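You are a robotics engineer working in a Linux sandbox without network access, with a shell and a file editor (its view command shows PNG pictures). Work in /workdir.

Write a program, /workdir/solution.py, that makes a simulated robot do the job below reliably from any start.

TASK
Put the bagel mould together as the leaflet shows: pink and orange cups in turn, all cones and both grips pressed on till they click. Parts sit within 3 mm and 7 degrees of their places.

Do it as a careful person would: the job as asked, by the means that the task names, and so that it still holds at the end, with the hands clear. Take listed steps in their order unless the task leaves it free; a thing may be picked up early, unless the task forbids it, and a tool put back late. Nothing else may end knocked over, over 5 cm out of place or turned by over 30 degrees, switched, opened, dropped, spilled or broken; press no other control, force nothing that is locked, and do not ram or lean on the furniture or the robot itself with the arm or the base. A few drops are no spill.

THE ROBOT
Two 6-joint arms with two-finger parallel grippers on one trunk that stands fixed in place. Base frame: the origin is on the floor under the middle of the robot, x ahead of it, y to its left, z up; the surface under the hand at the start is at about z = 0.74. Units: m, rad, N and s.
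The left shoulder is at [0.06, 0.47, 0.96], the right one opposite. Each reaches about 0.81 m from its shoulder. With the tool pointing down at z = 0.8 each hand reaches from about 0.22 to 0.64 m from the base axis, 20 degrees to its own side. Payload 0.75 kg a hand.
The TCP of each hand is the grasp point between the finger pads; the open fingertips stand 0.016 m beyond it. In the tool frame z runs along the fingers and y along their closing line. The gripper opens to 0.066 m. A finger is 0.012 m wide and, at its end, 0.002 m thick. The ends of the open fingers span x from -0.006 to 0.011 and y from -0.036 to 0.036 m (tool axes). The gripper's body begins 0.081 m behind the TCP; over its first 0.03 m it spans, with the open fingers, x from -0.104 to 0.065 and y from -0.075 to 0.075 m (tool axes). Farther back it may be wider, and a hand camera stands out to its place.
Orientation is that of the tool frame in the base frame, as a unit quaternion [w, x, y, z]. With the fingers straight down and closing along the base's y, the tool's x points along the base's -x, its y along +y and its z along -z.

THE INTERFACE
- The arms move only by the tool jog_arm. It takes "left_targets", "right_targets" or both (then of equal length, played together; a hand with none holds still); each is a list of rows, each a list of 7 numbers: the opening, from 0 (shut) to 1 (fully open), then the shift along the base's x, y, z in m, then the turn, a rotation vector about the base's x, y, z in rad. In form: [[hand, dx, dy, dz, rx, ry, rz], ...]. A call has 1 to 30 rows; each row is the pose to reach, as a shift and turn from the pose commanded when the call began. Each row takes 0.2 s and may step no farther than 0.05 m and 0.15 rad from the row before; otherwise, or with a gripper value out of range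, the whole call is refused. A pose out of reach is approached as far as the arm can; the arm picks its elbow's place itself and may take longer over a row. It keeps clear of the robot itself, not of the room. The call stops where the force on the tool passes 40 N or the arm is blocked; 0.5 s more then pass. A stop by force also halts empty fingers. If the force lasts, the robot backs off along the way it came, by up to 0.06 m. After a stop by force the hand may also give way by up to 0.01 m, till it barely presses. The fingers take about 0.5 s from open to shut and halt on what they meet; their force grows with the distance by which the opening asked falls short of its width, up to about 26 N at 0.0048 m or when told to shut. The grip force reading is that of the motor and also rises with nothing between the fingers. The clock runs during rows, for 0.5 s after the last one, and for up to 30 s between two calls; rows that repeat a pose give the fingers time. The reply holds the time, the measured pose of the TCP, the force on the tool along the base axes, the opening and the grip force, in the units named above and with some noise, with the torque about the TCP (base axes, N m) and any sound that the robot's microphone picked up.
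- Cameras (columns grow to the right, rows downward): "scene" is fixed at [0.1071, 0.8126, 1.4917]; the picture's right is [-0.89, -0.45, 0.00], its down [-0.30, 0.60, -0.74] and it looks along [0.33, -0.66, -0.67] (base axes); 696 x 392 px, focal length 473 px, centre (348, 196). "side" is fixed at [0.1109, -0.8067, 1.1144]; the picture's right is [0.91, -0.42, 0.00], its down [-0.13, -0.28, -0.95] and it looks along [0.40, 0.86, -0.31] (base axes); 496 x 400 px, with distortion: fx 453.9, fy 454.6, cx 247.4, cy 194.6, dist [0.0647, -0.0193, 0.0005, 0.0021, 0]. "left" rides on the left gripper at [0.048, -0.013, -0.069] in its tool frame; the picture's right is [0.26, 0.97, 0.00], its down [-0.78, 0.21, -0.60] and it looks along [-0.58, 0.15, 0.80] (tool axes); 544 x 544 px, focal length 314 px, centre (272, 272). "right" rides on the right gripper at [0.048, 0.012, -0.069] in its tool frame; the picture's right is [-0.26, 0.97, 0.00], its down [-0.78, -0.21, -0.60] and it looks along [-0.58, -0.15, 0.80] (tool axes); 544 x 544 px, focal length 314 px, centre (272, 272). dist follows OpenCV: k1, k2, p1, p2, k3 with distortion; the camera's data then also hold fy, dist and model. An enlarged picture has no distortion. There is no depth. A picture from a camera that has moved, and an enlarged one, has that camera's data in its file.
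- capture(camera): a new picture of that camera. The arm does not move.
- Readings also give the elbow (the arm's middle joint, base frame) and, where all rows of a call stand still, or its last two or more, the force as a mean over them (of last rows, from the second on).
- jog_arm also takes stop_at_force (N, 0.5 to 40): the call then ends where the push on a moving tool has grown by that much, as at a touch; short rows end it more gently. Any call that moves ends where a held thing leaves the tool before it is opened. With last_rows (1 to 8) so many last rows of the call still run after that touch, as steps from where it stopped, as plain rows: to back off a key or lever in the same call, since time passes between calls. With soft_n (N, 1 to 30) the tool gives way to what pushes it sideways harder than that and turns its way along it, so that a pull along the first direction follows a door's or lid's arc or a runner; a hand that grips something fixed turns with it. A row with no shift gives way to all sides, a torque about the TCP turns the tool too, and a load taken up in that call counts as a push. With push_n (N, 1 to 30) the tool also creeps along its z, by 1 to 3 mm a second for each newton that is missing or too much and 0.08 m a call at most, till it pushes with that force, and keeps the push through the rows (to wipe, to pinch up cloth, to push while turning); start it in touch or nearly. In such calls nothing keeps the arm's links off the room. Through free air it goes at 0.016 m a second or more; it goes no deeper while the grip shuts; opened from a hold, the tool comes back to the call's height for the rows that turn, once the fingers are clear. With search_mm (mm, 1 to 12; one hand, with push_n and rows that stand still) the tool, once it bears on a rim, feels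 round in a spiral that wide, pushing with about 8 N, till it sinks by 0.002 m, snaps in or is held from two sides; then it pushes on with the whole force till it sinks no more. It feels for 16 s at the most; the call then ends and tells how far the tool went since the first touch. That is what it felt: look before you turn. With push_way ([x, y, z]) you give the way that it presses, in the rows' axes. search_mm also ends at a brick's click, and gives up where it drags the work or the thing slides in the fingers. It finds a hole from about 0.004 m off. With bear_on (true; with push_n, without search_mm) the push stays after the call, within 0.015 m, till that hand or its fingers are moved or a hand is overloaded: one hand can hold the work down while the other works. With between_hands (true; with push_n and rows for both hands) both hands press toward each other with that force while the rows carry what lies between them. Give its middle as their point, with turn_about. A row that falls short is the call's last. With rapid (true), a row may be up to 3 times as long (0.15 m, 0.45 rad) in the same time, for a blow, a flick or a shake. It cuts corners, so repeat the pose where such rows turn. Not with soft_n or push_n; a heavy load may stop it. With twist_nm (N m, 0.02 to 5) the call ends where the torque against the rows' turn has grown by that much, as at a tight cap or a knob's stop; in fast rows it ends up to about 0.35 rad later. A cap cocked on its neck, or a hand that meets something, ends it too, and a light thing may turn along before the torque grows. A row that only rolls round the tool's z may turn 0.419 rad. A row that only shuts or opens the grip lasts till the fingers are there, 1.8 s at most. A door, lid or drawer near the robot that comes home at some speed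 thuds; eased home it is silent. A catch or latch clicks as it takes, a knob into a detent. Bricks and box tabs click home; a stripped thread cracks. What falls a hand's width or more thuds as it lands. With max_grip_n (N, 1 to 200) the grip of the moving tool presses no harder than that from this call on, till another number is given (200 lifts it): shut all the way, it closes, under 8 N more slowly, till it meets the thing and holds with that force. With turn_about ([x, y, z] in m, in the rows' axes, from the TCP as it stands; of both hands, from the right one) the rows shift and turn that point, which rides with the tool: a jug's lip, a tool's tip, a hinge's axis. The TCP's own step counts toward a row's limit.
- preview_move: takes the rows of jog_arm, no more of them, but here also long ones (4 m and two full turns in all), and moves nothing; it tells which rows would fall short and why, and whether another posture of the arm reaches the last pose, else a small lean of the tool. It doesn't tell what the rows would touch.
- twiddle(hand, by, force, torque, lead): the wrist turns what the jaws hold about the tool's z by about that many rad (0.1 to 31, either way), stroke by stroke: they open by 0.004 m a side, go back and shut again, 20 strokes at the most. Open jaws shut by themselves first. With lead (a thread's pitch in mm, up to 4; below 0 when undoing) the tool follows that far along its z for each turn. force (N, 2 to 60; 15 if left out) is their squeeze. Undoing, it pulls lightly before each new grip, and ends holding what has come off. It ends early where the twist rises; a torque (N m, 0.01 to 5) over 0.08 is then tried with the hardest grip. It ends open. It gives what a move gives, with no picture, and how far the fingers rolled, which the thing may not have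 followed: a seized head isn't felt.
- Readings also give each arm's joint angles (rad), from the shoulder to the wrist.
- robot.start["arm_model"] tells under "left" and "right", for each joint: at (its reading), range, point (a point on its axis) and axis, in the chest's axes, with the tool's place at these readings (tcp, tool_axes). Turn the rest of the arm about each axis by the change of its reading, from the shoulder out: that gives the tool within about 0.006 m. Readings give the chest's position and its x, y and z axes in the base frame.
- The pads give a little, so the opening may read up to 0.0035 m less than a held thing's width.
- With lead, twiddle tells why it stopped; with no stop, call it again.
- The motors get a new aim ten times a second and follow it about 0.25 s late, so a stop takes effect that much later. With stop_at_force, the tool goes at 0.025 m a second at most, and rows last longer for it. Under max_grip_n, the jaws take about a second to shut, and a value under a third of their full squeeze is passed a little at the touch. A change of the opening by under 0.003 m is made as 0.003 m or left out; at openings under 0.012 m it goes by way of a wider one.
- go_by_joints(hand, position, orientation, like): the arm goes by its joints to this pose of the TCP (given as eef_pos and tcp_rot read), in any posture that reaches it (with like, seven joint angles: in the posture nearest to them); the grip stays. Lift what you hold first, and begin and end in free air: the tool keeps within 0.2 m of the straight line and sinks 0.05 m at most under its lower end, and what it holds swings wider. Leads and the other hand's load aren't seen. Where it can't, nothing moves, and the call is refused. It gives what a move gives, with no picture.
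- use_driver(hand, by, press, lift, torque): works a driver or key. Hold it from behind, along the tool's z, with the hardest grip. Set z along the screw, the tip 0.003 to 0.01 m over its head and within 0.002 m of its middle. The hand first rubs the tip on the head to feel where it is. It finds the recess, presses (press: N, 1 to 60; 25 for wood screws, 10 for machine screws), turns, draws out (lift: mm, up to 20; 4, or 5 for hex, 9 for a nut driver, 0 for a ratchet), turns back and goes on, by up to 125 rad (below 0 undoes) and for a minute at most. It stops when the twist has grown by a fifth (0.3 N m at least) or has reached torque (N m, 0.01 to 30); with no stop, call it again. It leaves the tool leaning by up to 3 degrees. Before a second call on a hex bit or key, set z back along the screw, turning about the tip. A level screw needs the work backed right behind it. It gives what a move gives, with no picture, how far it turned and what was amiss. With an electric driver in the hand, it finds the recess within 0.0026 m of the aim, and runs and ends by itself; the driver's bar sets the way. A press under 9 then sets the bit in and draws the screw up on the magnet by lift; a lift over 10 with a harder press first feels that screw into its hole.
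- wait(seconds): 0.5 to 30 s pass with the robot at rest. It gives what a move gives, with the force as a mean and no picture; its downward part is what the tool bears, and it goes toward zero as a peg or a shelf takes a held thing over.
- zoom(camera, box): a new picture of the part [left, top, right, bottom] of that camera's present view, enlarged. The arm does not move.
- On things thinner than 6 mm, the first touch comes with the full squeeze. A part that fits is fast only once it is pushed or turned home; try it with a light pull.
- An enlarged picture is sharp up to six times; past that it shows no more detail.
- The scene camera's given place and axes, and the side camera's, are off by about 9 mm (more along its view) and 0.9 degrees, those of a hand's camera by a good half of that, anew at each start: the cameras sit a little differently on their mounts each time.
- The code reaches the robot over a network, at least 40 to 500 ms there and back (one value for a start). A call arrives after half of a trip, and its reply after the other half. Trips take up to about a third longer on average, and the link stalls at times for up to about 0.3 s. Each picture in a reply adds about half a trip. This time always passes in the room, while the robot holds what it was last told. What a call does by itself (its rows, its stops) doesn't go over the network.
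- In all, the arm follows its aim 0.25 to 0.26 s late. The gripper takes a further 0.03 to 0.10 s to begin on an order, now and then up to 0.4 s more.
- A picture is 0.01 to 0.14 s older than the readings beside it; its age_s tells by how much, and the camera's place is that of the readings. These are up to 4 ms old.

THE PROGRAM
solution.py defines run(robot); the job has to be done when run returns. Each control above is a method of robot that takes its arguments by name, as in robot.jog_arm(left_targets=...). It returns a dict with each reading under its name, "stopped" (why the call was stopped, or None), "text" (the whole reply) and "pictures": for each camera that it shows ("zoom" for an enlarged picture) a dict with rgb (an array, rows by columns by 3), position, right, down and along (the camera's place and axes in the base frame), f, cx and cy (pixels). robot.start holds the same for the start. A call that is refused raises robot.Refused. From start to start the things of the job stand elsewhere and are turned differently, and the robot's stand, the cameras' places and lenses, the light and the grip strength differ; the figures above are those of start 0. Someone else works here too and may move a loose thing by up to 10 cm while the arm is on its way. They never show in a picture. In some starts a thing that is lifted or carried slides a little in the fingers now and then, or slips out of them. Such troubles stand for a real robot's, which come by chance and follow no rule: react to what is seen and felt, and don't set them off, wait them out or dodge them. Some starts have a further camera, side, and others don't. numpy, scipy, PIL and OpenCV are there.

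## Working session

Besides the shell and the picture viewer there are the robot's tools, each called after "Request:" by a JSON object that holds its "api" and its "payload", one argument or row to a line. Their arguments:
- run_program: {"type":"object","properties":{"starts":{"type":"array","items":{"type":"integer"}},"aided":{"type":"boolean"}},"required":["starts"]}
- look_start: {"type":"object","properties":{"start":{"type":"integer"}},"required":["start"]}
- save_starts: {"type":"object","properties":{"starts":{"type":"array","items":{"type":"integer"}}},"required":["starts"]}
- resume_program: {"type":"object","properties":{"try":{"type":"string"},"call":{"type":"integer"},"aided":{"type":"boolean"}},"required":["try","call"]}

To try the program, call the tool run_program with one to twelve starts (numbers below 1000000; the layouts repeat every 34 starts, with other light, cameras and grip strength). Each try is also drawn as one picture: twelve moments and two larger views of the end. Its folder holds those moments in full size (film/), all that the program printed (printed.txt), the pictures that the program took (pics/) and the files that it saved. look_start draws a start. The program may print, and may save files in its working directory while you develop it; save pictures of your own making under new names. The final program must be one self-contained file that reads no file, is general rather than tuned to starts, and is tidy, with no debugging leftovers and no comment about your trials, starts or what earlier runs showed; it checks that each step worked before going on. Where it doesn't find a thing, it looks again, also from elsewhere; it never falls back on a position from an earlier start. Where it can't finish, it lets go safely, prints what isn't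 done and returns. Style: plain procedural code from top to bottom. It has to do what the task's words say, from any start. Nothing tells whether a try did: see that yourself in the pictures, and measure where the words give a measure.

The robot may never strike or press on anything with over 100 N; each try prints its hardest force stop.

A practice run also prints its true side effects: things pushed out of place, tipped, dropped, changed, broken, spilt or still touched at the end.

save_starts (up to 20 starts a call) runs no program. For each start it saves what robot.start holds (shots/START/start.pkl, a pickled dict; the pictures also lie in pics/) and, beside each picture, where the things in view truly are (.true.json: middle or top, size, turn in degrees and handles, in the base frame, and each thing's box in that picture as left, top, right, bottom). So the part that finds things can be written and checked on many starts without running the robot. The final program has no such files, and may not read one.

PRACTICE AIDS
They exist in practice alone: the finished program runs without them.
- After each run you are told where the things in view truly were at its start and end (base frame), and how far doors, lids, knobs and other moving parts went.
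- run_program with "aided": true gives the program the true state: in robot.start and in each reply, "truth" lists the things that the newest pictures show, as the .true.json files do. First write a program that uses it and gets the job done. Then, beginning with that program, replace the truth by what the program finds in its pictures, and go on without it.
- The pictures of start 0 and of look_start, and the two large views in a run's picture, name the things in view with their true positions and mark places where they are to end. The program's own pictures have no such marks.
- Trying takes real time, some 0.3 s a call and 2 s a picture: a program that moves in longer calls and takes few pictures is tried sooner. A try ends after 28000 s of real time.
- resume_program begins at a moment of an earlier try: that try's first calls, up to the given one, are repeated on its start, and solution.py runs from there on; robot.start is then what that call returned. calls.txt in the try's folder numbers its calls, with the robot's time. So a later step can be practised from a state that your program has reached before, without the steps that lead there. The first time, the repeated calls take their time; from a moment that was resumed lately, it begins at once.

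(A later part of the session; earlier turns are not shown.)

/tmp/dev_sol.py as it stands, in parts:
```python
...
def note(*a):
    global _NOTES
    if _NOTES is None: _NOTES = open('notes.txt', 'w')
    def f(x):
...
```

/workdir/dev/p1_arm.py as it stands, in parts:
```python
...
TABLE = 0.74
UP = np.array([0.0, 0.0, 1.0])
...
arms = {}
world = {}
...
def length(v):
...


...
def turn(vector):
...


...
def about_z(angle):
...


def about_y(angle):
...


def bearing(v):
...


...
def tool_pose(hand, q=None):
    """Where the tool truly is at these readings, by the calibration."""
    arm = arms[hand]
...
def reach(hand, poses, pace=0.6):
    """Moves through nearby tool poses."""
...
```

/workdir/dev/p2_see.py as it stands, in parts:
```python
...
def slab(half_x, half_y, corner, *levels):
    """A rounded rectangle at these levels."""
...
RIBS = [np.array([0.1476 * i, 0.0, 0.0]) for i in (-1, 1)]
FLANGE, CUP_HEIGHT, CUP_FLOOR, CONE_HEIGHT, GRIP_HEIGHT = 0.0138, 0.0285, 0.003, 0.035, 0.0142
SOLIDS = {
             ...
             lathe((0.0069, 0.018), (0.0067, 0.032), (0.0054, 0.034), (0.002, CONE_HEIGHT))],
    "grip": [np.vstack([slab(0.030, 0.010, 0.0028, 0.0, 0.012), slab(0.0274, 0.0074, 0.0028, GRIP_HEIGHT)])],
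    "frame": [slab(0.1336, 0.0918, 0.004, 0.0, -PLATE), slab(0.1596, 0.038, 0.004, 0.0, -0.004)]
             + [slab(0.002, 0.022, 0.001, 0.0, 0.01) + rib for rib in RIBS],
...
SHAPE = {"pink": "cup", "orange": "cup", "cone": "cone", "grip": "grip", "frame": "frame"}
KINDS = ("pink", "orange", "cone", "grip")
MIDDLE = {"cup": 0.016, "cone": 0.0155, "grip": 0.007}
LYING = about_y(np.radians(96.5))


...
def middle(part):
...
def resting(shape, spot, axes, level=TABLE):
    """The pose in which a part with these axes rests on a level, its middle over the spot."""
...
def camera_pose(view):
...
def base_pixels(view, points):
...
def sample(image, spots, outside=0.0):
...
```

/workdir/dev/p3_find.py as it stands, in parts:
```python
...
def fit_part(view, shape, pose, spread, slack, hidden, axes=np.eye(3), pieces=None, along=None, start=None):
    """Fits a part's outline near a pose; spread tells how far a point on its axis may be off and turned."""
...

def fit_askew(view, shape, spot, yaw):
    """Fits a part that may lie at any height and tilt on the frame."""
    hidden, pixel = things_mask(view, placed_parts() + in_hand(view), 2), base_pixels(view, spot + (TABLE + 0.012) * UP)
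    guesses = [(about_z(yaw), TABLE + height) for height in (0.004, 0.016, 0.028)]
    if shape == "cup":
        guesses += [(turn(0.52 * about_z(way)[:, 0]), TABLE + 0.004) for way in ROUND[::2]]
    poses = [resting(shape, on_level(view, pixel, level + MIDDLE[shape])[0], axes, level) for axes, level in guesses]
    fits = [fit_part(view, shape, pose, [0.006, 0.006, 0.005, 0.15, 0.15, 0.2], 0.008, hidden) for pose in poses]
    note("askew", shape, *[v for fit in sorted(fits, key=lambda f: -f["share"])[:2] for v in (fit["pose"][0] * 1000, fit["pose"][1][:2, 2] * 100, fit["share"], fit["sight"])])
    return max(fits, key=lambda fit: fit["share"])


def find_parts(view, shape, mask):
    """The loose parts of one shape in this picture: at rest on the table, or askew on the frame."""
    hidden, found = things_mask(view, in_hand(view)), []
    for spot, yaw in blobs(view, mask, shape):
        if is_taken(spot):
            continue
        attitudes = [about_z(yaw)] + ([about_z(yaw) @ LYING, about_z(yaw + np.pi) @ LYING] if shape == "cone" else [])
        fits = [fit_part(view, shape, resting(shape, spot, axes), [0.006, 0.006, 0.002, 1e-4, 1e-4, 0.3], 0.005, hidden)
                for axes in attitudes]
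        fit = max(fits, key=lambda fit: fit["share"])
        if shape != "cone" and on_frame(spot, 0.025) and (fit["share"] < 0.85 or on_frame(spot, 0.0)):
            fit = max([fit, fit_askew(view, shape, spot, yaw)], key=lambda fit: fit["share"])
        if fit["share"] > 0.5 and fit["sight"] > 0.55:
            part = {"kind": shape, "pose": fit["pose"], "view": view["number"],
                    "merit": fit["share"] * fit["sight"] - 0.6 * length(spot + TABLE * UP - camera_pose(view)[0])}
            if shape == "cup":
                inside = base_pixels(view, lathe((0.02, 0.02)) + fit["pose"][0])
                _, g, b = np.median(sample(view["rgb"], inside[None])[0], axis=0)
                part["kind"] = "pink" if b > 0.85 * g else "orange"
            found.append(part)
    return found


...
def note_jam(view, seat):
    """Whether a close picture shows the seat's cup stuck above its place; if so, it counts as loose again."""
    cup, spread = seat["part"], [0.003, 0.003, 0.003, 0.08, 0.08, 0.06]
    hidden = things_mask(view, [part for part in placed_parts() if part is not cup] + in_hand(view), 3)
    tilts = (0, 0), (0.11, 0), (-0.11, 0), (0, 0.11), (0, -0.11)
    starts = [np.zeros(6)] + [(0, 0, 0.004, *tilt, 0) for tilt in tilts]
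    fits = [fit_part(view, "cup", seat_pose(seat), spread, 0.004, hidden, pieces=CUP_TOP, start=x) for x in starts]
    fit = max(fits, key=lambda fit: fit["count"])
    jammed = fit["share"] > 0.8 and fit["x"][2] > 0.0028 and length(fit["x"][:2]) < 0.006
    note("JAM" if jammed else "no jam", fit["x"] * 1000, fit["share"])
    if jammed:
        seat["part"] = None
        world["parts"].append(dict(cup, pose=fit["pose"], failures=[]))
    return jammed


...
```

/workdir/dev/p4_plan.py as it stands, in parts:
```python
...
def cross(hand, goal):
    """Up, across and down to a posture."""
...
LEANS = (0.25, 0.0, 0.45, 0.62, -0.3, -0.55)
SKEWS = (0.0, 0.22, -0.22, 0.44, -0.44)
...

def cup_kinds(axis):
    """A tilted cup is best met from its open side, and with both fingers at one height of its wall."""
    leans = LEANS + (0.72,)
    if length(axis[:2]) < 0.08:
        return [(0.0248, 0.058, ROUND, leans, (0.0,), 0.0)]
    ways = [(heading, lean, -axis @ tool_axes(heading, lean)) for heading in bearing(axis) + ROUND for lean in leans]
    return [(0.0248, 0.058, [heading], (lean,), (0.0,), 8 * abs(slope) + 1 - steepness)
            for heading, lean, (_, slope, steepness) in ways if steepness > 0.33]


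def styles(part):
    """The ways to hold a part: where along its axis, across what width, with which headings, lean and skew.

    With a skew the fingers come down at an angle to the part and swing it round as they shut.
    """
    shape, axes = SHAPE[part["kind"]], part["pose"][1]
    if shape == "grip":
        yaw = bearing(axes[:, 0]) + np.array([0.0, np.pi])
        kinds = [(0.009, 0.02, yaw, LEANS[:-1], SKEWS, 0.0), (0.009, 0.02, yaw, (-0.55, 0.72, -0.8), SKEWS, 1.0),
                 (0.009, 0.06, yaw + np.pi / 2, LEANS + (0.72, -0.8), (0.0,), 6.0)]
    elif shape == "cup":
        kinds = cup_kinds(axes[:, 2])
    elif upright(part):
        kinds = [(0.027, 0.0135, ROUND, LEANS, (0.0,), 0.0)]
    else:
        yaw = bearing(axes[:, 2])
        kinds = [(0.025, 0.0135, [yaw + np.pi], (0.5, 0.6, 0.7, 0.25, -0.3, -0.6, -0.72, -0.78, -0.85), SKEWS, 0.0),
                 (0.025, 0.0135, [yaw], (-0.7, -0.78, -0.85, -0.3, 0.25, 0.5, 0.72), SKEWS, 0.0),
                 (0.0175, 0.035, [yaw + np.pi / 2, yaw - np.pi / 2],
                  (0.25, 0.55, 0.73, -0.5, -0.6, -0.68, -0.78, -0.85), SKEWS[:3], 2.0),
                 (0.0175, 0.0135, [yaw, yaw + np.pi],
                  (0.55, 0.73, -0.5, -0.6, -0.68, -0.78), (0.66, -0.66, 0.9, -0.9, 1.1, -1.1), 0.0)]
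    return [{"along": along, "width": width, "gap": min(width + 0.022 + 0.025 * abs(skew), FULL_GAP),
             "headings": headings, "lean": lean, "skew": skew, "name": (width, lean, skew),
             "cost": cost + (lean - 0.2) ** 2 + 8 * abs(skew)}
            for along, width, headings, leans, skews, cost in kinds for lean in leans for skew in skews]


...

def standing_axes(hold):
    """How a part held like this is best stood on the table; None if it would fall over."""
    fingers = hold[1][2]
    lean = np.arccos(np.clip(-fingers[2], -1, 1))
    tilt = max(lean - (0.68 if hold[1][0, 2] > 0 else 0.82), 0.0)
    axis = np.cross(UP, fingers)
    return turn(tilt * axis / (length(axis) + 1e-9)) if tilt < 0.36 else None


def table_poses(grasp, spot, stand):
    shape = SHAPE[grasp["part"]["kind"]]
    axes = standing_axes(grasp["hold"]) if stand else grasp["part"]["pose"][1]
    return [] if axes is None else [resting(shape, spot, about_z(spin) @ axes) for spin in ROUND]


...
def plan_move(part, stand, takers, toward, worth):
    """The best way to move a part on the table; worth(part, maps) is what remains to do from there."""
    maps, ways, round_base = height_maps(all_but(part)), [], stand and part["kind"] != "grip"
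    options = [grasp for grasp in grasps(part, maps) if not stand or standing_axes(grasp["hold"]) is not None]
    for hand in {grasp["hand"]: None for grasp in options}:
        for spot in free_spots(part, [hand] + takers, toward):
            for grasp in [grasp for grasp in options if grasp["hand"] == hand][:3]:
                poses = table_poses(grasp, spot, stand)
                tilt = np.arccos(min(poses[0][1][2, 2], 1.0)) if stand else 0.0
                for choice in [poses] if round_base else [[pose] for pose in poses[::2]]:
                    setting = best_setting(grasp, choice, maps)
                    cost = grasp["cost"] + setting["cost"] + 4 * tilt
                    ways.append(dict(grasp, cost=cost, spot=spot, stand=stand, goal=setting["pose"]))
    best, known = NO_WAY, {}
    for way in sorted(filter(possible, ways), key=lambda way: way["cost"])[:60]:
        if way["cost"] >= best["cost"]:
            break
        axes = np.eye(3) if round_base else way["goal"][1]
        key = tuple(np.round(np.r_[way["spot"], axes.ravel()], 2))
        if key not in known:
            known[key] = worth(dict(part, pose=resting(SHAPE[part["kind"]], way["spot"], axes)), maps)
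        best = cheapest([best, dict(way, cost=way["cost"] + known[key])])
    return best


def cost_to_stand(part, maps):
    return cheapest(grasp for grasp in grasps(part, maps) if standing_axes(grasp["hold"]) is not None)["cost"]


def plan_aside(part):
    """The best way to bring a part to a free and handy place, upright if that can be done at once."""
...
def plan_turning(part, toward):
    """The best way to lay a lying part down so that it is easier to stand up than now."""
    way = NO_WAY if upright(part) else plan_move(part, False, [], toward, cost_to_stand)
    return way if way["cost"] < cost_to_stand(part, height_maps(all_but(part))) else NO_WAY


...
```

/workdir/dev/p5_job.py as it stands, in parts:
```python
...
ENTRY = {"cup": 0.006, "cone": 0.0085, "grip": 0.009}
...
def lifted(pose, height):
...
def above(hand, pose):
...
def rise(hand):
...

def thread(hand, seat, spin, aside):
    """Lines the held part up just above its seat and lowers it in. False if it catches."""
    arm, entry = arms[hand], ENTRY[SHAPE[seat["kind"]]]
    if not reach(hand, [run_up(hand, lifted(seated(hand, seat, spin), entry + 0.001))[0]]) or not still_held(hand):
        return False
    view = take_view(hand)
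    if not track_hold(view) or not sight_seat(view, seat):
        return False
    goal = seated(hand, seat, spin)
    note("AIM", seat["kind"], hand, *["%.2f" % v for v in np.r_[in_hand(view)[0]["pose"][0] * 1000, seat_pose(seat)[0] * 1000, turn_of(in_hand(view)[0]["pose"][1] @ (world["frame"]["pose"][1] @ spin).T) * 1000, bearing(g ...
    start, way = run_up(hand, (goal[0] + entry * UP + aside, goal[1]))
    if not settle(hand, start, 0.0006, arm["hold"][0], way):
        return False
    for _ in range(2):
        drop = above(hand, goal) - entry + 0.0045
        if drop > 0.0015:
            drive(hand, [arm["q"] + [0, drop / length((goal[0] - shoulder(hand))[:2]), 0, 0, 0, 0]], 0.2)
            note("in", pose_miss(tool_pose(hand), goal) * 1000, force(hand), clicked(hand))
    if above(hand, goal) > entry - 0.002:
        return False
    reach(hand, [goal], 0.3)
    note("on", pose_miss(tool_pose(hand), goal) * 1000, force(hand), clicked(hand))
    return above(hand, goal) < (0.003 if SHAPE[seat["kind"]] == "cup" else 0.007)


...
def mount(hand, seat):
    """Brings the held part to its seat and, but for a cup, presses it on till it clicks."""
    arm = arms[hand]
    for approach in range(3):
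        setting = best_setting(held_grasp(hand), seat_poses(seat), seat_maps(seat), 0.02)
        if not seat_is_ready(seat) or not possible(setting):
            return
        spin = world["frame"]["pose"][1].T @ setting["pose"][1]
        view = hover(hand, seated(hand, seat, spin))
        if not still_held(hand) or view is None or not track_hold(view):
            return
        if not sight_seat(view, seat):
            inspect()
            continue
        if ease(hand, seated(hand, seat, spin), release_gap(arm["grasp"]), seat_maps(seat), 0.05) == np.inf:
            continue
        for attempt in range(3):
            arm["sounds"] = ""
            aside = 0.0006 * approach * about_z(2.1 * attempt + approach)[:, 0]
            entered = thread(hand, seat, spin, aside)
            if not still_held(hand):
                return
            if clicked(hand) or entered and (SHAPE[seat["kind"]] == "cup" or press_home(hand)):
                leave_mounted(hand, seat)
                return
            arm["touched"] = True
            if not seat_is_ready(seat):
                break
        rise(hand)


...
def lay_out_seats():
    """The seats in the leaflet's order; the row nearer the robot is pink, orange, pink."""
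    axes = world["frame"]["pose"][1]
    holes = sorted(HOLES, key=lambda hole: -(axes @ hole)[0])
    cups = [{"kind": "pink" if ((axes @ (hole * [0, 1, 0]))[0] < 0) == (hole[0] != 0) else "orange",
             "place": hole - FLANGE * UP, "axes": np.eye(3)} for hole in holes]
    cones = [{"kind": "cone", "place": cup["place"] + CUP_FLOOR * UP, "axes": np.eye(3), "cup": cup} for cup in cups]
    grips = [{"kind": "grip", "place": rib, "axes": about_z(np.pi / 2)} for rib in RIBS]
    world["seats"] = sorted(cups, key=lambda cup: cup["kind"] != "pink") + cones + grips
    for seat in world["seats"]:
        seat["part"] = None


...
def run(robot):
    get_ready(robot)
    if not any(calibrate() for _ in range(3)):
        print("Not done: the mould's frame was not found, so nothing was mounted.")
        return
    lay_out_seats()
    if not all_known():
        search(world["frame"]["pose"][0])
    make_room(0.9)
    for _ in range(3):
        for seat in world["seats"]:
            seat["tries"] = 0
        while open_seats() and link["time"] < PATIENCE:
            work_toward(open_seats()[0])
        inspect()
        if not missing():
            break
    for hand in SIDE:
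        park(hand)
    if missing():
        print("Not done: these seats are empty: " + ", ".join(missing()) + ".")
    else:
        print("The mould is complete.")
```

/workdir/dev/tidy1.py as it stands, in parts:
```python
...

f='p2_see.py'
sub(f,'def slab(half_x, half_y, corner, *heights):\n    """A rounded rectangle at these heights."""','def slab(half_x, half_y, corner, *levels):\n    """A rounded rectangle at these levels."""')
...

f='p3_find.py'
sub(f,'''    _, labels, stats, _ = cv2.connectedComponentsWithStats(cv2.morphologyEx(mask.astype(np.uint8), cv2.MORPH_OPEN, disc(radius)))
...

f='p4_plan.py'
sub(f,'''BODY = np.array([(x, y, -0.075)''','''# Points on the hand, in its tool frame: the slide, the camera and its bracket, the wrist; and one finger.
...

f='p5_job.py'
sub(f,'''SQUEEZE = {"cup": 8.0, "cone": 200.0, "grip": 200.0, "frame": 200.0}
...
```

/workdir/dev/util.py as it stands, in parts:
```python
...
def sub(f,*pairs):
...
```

```bash
cd /workdir/dev; python3 - <<'E'
from util import sub
sub('p2_see.py',
'0.0138, 0.0285, 0.003, 0.035, 0.0142','0.0138, 0.0285, 0.003, 0.035, 0.016',
'''    "grip": [np.vstack([slab(0.030, 0.010, 0.0028, 0.0, 0.012), slab(0.0274, 0.0074, 0.0028, GRIP_HEIGHT)])],
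''','''    "grip": [np.vstack([slab(0.030 - inset, 0.010 - inset, 0.0028 - 0.65 * inset, level, GRIP_HEIGHT - level)
                        for inset, level in ((0.0027, 0.0), (0.0008, 0.0008), (0.0, 0.0027))])],
''',
'"grip": 0.007}\nLYING = about_y(np.radians(96.5))\n','''"grip": 0.008}

# The ways in which each part can rest on a level, upright first.
LYING = about_y(np.radians(96.5))
ATTITUDES = {"cup": [np.eye(3)], "cone": [np.eye(3), LYING, about_z(np.pi) @ LYING],
             "grip": [turn([quarters * np.pi / 2, 0, 0]) for quarters in range(4)]}
''')
sub('p3_find.py',
'''def fit_askew(view, shape, spot, yaw):
    """Fits a part that may lie at any height and tilt on the frame."""
''','''def slot_shows(view, pose):
    """1 if a grip's dark slot shows where this pose has it, -1 if it does not, 0 if it would face away."""
    sight = pose[0] - camera_pose(view)[0]
    if pose[1][:, 2] @ sight < 0.3 * length(sight):
        return 0
    lines = np.array([np.linspace((-0.018, y, 0.0), (0.018, y, 0.0), 12) for y in (0.0, -0.005, 0.005)])
    slot, *rims = np.median(sample(view["rgb"], base_pixels(view, lines @ pose[1].T + pose[0]))[..., 1], axis=1)
    note("slot", slot / (min(rims) + 1.0), pose[1][:, 2] @ sight / length(sight))
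    return 1 if slot < 0.8 * min(rims) else -1


def likeliest(view, shape, fits):
    """The best of these fits. A grip's outline leaves doubt, so its slot counts too, and how it lay before."""
    if shape != "grip":
        return max(fits, key=lambda fit: fit["share"])
    before = next((part["pose"][1][:, 2] for part in world["parts"]
                   if part["kind"] == shape and length((middle(part) - fits[0]["pose"][0])[:2]) < 0.03), UP)
    return max(fits, key=lambda fit: fit["share"] * (1 + 0.12 * before @ fit["pose"][1][:, 2]
                                                     + 0.35 * slot_shows(view, fit["pose"])))


def fit_askew(view, shape, spot, yaw):
    """Fits a part that may lie at any height and tilt on the frame."""
''',
'''    guesses = [(about_z(yaw), TABLE + height) for height in (0.004, 0.016, 0.028)]
''','''    guesses = [(about_z(yaw) @ axes, TABLE + height) for axes in ATTITUDES[shape] for height in (0.004, 0.016, 0.028)]
''',
'''fit["share"], fit["sight"])])
    return max(fits, key=lambda fit: fit["share"])
''','''fit["share"], fit["sight"])])
    return likeliest(view, shape, fits)
''',
'''        attitudes = [about_z(yaw)] + ([about_z(yaw) @ LYING, about_z(yaw + np.pi) @ LYING] if shape == "cone" else [])
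        fits = [fit_part(view, shape, resting(shape, spot, axes), [0.006, 0.006, 0.002, 1e-4, 1e-4, 0.3], 0.005, hidden)
                for axes in attitudes]
        fit = max(fits, key=lambda fit: fit["share"])
''','''        poses = [resting(shape, spot, about_z(yaw) @ axes) for axes in ATTITUDES[shape]]
        fits = [fit_part(view, shape, pose, [0.006, 0.006, 0.002, 1e-4, 1e-4, 0.3], 0.005, hidden) for pose in poses]
        fit = likeliest(view, shape, fits)
''',
'''            fit = max([fit, fit_askew(view, shape, spot, yaw)], key=lambda fit: fit["share"])
''','''            fit = likeliest(view, shape, [fit, fit_askew(view, shape, spot, yaw)])
''')
sub('p4_plan.py',
'''def cup_kinds(axis):''','''def on_back(part):
    return part["pose"][1][2, 2] < -0.7


def grip_kinds(axes):
    """A grip is held across its width; one that has toppled is rolled over by its ends."""
    yaw, up = bearing(axes[:, 0]) + np.array([0.0, np.pi]), axes[2, 2]
    along, width = MIDDLE["grip"] + 0.002 * up, 0.02 if abs(up) > 0.7 else GRIP_HEIGHT
    rolls = [(along, 0.06, [way], (0.62, 0.72, -0.6, -0.72, -0.8), (0.0,), 0.5) for way in yaw + np.pi / 2 if up < 0.7]
    return rolls + [(along, width, yaw, LEANS[:-1], SKEWS, 0.0), (along, width, yaw, (-0.55, 0.72, -0.8), SKEWS, 1.0),
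                    (along, 0.06, yaw + np.pi / 2, LEANS + (0.72, -0.8), (0.0,), 6.0)]


def cup_kinds(axis):''',
'''        yaw = bearing(axes[:, 0]) + np.array([0.0, np.pi])
        kinds = [(0.009, 0.02, yaw, LEANS[:-1], SKEWS, 0.0), (0.009, 0.02, yaw, (-0.55, 0.72, -0.8), SKEWS, 1.0),
                 (0.009, 0.06, yaw + np.pi / 2, LEANS + (0.72, -0.8), (0.0,), 6.0)]
''','''        kinds = grip_kinds(axes)
''',
'''def standing_axes(hold):
    """How a part held like this is best stood on the table; None if it would fall over."""
    fingers = hold[1][2]
    lean = np.arccos(np.clip(-fingers[2], -1, 1))
    tilt = max(lean - (0.68 if hold[1][0, 2] > 0 else 0.82), 0.0)
    axis = np.cross(UP, fingers)
    return turn(tilt * axis / (length(axis) + 1e-9)) if tilt < 0.36 else None
''','''def standing_axes(grasp):
    """How a part held like this is best stood on the table, or from its back on its side; None if it would fall."""
    rest = turn([-np.sign(grasp["hold"][1][2, 1]) * np.pi / 2, 0, 0]) if on_back(grasp["part"]) else np.eye(3)
    camera_side, _, fingers = grasp["hold"][1] @ rest.T
    lean = np.arccos(np.clip(-fingers[2], -1, 1))
    tilt = max(lean - (0.68 if camera_side[2] > 0 else 0.82), 0.0)
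    axis = np.cross(UP, fingers)
    return turn(tilt * axis / (length(axis) + 1e-9)) @ rest if tilt < 0.36 else None
''',
'axes = standing_axes(grasp["hold"]) if stand','axes = standing_axes(grasp) if stand',
'if not stand or standing_axes(grasp["hold"]) is not None]','if not stand or standing_axes(grasp) is not None]',
'if standing_axes(grasp["hold"]) is not None)["cost"]','if standing_axes(grasp) is not None)["cost"]',
'''                tilt = np.arccos(min(poses[0][1][2, 2], 1.0)) if stand else 0.0
''','''                tilt = np.arccos(min(abs(poses[0][1][2]).max(), 1.0)) if stand else 0.0
''',
'''easier to stand up than now."""
''','''easier to stand up than now."""
    if on_back(part):
        return plan_aside(part)
''')
sub('p5_job.py',
'''def thread(hand, seat, spin, aside):
    """Lines the held part up just above its seat and lowers it in. False if it catches."""
    arm, entry = arms[hand], ENTRY[SHAPE[seat["kind"]]]
''','''def thread(hand, seat, spin):
    """Lines the held part up just above its seat and lowers it in. False if it catches.

    The more often it has caught, the farther aside it is aimed, and the sooner a cup is left to slide in by itself.
    """
    arm, shape, misses = arms[hand], SHAPE[seat["kind"]], seat["misses"]
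    entry, leeway = ENTRY[shape], 0.0008 * min(misses, 3) if shape == "cup" else 0.0
    aside = 0.0006 * np.sqrt(max(misses - 1, 0) % 9) * about_z(2.4 * misses)[:, 0]
''',
'''    if above(hand, goal) > entry - 0.002:
''','''    if above(hand, goal) > entry - 0.002 + leeway:
''',
'''    return above(hand, goal) < (0.003 if SHAPE[seat["kind"]] == "cup" else 0.007)
''','''    return above(hand, goal) < (0.003 + leeway if shape == "cup" else 0.007)


def back_off(hand):
    """Lifts the held part off what it has caught on; the first move may only take away the push."""
    pose = lifted(tool_pose(hand), 0.007)
    for _ in range(3):
        if not reach(hand, [pose]) or above(hand, pose) > -0.003:
            break
''',
'''    """Brings the held part to its seat and, but for a cup, presses it on till it clicks."""
    arm = arms[hand]
    for approach in range(3):
''','''    """Brings the held part to its seat and, but for a cup, presses it on till it clicks.

    A part that was pressed in vain has shifted in the fingers, and is not tried again before it is taken anew.
    """
    arm = arms[hand]
    for _ in range(3):
''',
'''        for attempt in range(3):
            arm["sounds"] = ""
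            aside = 0.0006 * approach * about_z(2.1 * attempt + approach)[:, 0]
            entered = thread(hand, seat, spin, aside)
''','''        for _ in range(3):
            arm["sounds"] = ""
            entered = thread(hand, seat, spin)
''',
'''            arm["touched"] = True
            if not seat_is_ready(seat):
                break
        rise(hand)
''','''            arm["touched"], seat["misses"] = True, seat["misses"] + 1
            back_off(hand)
            if entered or not seat_is_ready(seat):
                rise(hand)
                return
        rise(hand)
''',
'''"place": rib, "axes": about_z(np.pi / 2)}''','''"place": rib - 0.0012 * UP, "axes": about_z(np.pi / 2)}''',
'''        seat["part"] = None


def seat_is_ready''','''        seat.update(part=None, misses=0)


def seat_is_ready''')
E
grep -n "standing_axes\|GRIP_HEIGHT" p*.py; grep -n 'seat\["place"\]' p*.py
```

```text
p2_see.py:22:FLANGE, CUP_HEIGHT, CUP_FLOOR, CONE_HEIGHT, GRIP_HEIGHT = 0.0138, 0.0285, 0.003, 0.035, 0.016
p2_see.py:29:    "grip": [np.vstack([slab(0.030 - inset, 0.010 - inset, 0.0028 - 0.65 * inset, level, GRIP_HEIGHT - level)
p4_plan.py:217:    along, width = MIDDLE["grip"] + 0.002 * up, 0.02 if abs(up) > 0.7 else GRIP_HEIGHT
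p4_plan.py:317:def standing_axes(grasp):
p4_plan.py:329:    axes = standing_axes(grasp) if stand else grasp["part"]["pose"][1]
p4_plan.py:367:    options = [grasp for grasp in grasps(part, maps) if not stand or standing_axes(grasp) is not None]
p4_plan.py:390:    return cheapest(grasp for grasp in grasps(part, maps) if standing_axes(grasp) is not None)["cost"]
p3_find.py:174:    return carried(world["frame"]["pose"], (seat["place"], seat["axes"]))
p3_find.py:214:    near = [piece + seat["place"] for seat in world["seats"] for piece in CUP_TOP
p3_find.py:270:    seat["place"] = seen_from(world["frame"]["pose"], carried(fit["pose"], (CUP_FLOOR * UP, np.eye(3))))[0]
p4_plan.py:447:    parts = [{"kind": seat["kind"], "pose": carried(pose, (seat["place"], seat["axes"]))} for seat in world["seats"]]
p4_plan.py:470:    empty = [seat["place"] * [1, 1, 0] for seat in world["seats"] if seat["part"] is None and seat["kind"] != "cone"]
```

```bash
cd /workdir/dev; ls -la; wc -l p*.py; ls bak; ls /workdir/runs | tail -30
```

```text
total 2116
drwxr-xr-x 3 agent agent   4096 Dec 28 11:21 .
drwxr-xr-x 8 agent agent   4096 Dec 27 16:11 ..
-rw-r--r-- 1 agent agent   1364 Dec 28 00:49 a3.py
-rw-r--r-- 1 agent agent   1142 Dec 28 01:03 a4.py
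-rw-r--r-- 1 agent agent   1677 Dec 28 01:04 a5.py
-rw-r--r-- 1 agent agent   1002 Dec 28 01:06 a6.py
-rw-r--r-- 1 agent agent    827 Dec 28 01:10 a7.py
-rw-r--r-- 1 agent agent   1646 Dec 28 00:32 an1.py
-rw-r--r-- 1 agent agent   1764 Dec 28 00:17 an2.py
-rw-r--r-- 1 agent agent   1018 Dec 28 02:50 att.py
drwxr-xr-x 7 agent agent   4096 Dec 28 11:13 bak
-rw-r--r-- 1 agent agent   2516 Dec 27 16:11 base.py
-rw-r--r-- 1 agent agent   3048 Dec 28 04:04 bias.py
-rwxr-xr-x 1 agent agent    161 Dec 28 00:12 build.sh
-rw-r--r-- 1 agent agent  85990 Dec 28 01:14 c7.pkl
-rw-r--r-- 1 agent agent   1171 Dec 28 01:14 c7.py
-rw-r--r-- 1 agent agent 385643 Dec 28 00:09 cal.pkl
-rw-r--r-- 1 agent agent 953188 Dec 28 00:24 cal2.pkl
-rw-r--r-- 1 agent agent   1005 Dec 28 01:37 devtools.py
-rw-r--r-- 1 agent agent    747 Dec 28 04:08 drop.py
-rw-r--r-- 1 agent agent     54 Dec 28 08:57 dropcfg.py
-rw-r--r-- 1 agent agent   2557 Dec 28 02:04 e1.py
-rw-r--r-- 1 agent agent   5692 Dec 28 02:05 e2.py
-rw-r--r-- 1 agent agent   8533 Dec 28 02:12 e3.py
-rw-r--r-- 1 agent agent   4657 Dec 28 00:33 e4.py
-rw-r--r-- 1 agent agent   1254 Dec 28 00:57 e5.py
-rw-r--r-- 1 agent agent   1573 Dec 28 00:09 efit.py
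-rw-r--r-- 1 agent agent   1547 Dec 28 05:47 equiv.py
-rw-r--r-- 1 agent agent    273 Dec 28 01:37 ev.py
-rw-r--r-- 1 agent agent    776 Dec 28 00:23 f0.py
-rw-r--r-- 1 agent agent   4339 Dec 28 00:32 f1.py
-rw-r--r-- 1 agent agent   2463 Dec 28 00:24 f2.py
-rw-r--r-- 1 agent agent   1335 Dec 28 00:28 f3.py
-rw-r--r-- 1 agent agent    387 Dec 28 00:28 f4.py
-rw-r--r-- 1 agent agent   1576 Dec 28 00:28 f5.py
-rw-r--r-- 1 agent agent   1666 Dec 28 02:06 feas.py
-rw-r--r-- 1 agent agent   1291 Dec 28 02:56 feas2.py
-rw-r--r-- 1 agent agent   6100 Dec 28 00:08 ffit.py
-rw-r--r-- 1 agent agent    805 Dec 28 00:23 fing.pkl
-rw-r--r-- 1 agent agent   3240 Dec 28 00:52 g1.py
-rw-r--r-- 1 agent agent   1074 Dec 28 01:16 g10.py
-rw-r--r-- 1 agent agent   2869 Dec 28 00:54 g2.py
-rw-r--r-- 1 agent agent   1022 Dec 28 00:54 g3.py
-rw-r--r-- 1 agent agent   2383 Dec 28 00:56 g4.py
-rw-r--r-- 1 agent agent   1510 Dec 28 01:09 g5.py
-rw-r--r-- 1 agent agent    456 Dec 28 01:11 g6.py
-rw-r--r-- 1 agent agent   1943 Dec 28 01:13 g7.py
-rw-r--r-- 1 agent agent    555 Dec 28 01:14 g8.py
-rw-r--r-- 1 agent agent    967 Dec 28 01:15 g9.py
-rw-r--r-- 1 agent agent    113 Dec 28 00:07 guard.py
-rw-r--r-- 1 agent agent   1381 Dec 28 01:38 h1.py
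-rw-r--r-- 1 agent agent    365 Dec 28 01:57 h10.py
-rw-r--r-- 1 agent agent   1612 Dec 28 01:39 h2.py
-rw-r--r-- 1 agent agent   1124 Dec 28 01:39 h3.py
-rw-r--r-- 1 agent agent   2116 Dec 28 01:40 h4.py
-rw-r--r-- 1 agent agent    524 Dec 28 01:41 h5.py
-rw-r--r-- 1 agent agent    991 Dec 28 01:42 h6.py
-rw-r--r-- 1 agent agent   1347 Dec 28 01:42 h7.py
-rw-r--r-- 1 agent agent   1085 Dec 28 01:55 h8.py
-rw-r--r-- 1 agent agent    605 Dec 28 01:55 h9.py
-rw-r--r-- 1 agent agent   2003 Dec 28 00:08 kin.py
-rw-r--r-- 1 agent agent   1892 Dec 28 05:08 lab.py
-rw-r--r-- 1 agent agent    530 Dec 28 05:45 mkfinal.py
-rw-r--r-- 1 agent agent    959 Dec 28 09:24 mkres.py
-rw-r--r-- 1 agent agent   2491 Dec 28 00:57 mock.py
-rw-r--r-- 1 agent agent    793 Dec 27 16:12 mont.py
-rw-r--r-- 1 agent agent    681 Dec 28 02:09 notes.py
-rw-r--r-- 1 agent agent   6377 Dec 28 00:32 old_p1.py
-rw-r--r-- 1 agent agent  10155 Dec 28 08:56 p1_arm.py
-rw-r--r-- 1 agent agent  19128 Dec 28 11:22 p2_see.py
-rw-r--r-- 1 agent agent  16536 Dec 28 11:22 p3_find.py
-rw-r--r-- 1 agent agent  24907 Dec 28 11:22 p4_plan.py
-rw-r--r-- 1 agent agent  21700 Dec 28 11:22 p5_job.py
-rw-r--r-- 1 agent agent   1891 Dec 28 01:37 replay.py
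-rw-r--r-- 1 agent agent  31585 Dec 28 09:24 res.py
-rw-r--r-- 1 agent agent    627 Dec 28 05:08 ribtest.py
-rw-r--r-- 1 agent agent     15 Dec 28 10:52 short.py
-rw-r--r-- 1 agent agent   9197 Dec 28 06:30 sim.py
-rw-r--r-- 1 agent agent   2111 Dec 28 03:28 st1.py
-rw-r--r-- 1 agent agent    154 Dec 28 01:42 subset.py
-rw-r--r-- 1 agent agent    925 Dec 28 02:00 t1.py
-rw-r--r-- 1 agent agent   1178 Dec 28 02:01 t2.py
-rw-r--r-- 1 agent agent    644 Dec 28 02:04 t3.py
-rw-r--r-- 1 agent agent    715 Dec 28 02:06 t4.py
-rw-r--r-- 1 agent agent    984 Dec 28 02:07 t5.py
-rw-r--r-- 1 agent agent    433 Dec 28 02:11 t6.py
-rw-r--r-- 1 agent agent  32761 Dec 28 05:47 tidy1.py
-rw-r--r-- 1 agent agent   1106 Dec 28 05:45 unused.py
-rw-r--r-- 1 agent agent   1050 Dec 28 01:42 util.py
-rw-r--r-- 1 agent agent   1095 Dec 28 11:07 v1.py
-rw-r--r-- 1 agent agent    835 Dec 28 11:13 v10.py
-rw-r--r-- 1 agent agent    371 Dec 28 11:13 v11.py
-rw-r--r-- 1 agent agent   1162 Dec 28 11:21 v12.py
-rw-r--r-- 1 agent agent    800 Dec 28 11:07 v2.py
-rw-r--r-- 1 agent agent    889 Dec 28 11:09 v3.py
-rw-r--r-- 1 agent agent   1867 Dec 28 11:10 v4.py
-rw-r--r-- 1 agent agent   1196 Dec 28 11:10 v5.py
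-rw-r--r-- 1 agent agent   1277 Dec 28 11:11 v6.py
-rw-r--r-- 1 agent agent    967 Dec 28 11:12 v7.py
-rw-r--r-- 1 agent agent    885 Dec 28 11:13 v8.py
-rw-r--r-- 1 agent agent   1156 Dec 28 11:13 v9.py
-rw-r--r-- 1 agent agent   1279 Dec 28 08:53 w1.py
-rw-r--r-- 1 agent agent    783 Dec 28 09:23 w2.py
-rw-r--r-- 1 agent agent    852 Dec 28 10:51 w3.py
-rw-r--r-- 1 agent agent   1373 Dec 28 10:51 w4.py
-rw-r--r-- 1 agent agent   1442 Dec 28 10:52 w5.py
-rw-r--r-- 1 agent agent    827 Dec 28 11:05 w6.py
-rw-r--r-- 1 agent agent    782 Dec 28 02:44 x1.py
-rw-r--r-- 1 agent agent   1390 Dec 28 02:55 x10.py
-rw-r--r-- 1 agent agent   1391 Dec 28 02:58 x11.py
-rw-r--r-- 1 agent agent    331 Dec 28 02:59 x12.py
-rw-r--r-- 1 agent agent    629 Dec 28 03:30 x13.py
-rw-r--r-- 1 agent agent    609 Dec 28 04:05 x14.py
-rw-r--r-- 1 agent agent    917 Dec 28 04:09 x15.py
-rw-r--r-- 1 agent agent    947 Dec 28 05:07 x16.py
-rw-r--r-- 1 agent agent   1638 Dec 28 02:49 x2.py
-rw-r--r-- 1 agent agent    345 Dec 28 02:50 x3.py
-rw-r--r-- 1 agent agent    627 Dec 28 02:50 x4.py
-rw-r--r-- 1 agent agent    858 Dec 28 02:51 x5.py
-rw-r--r-- 1 agent agent   1364 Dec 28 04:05 x6.py
-rw-r--r-- 1 agent agent    555 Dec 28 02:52 x7.py
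-rw-r--r-- 1 agent agent    587 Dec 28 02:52 x8.py
-rw-r--r-- 1 agent agent    653 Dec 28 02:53 x9.py
-rw-r--r-- 1 agent agent    850 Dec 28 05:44 y1.py
-rw-r--r-- 1 agent agent    542 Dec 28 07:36 y2.py
-rw-r--r-- 1 agent agent   1402 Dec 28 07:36 y3.py
-rw-r--r-- 1 agent agent    822 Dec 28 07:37 y4.py
-rw-r--r-- 1 agent agent   1779 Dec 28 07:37 y5.py
-rw-r--r-- 1 agent agent   1478 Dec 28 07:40 y6.py
-rw-r--r-- 1 agent agent   1532 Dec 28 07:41 y7.py
-rw-r--r-- 1 agent agent   1653 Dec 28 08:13 z1.py
-rw-r--r-- 1 agent agent   1174 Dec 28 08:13 z2.py
-rw-r--r-- 1 agent agent   1704 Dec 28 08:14 z3.py
-rw-r--r-- 1 agent agent    831 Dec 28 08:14 z4.py
-rw-r--r-- 1 agent agent   1185 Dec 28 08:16 z5.py
-rw-r--r-- 1 agent agent    908 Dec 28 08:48 z6.py
-rw-r--r-- 1 agent agent    484 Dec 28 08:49 z7.py
-rw-r--r-- 1 agent agent    838 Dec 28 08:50 z8.py
-rw-r--r-- 1 agent agent    954 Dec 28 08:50 z9.py
  256 p1_arm.py
  396 p2_see.py
  310 p3_find.py
  511 p4_plan.py
  514 p5_job.py
 1987 total
final_a.py
final_b.py
final_c.py
p1_arm.py
p2_see.py
p3_before_fix.py
p3_find.py
p3_fix1.py
p4_plan.py
p5_before_fix.py
p5_fix1.py
p5_job.py
pre22
pre26
r011
r012
r016
sim.py
021_start126
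021_start127
021_start128
021_start129
021_start130
021_start131
021_start132
021_start133
021_start134
021_start135
022_start129
022_start133
022_start136
022_start137
022_start138
022_start139
023_start136
024_start140
024_start141
024_start142
024_start143
024_start144
024_start145
024_start146
024_start147
024_start148
024_start149
024_start150
024_start151
025_start147
```

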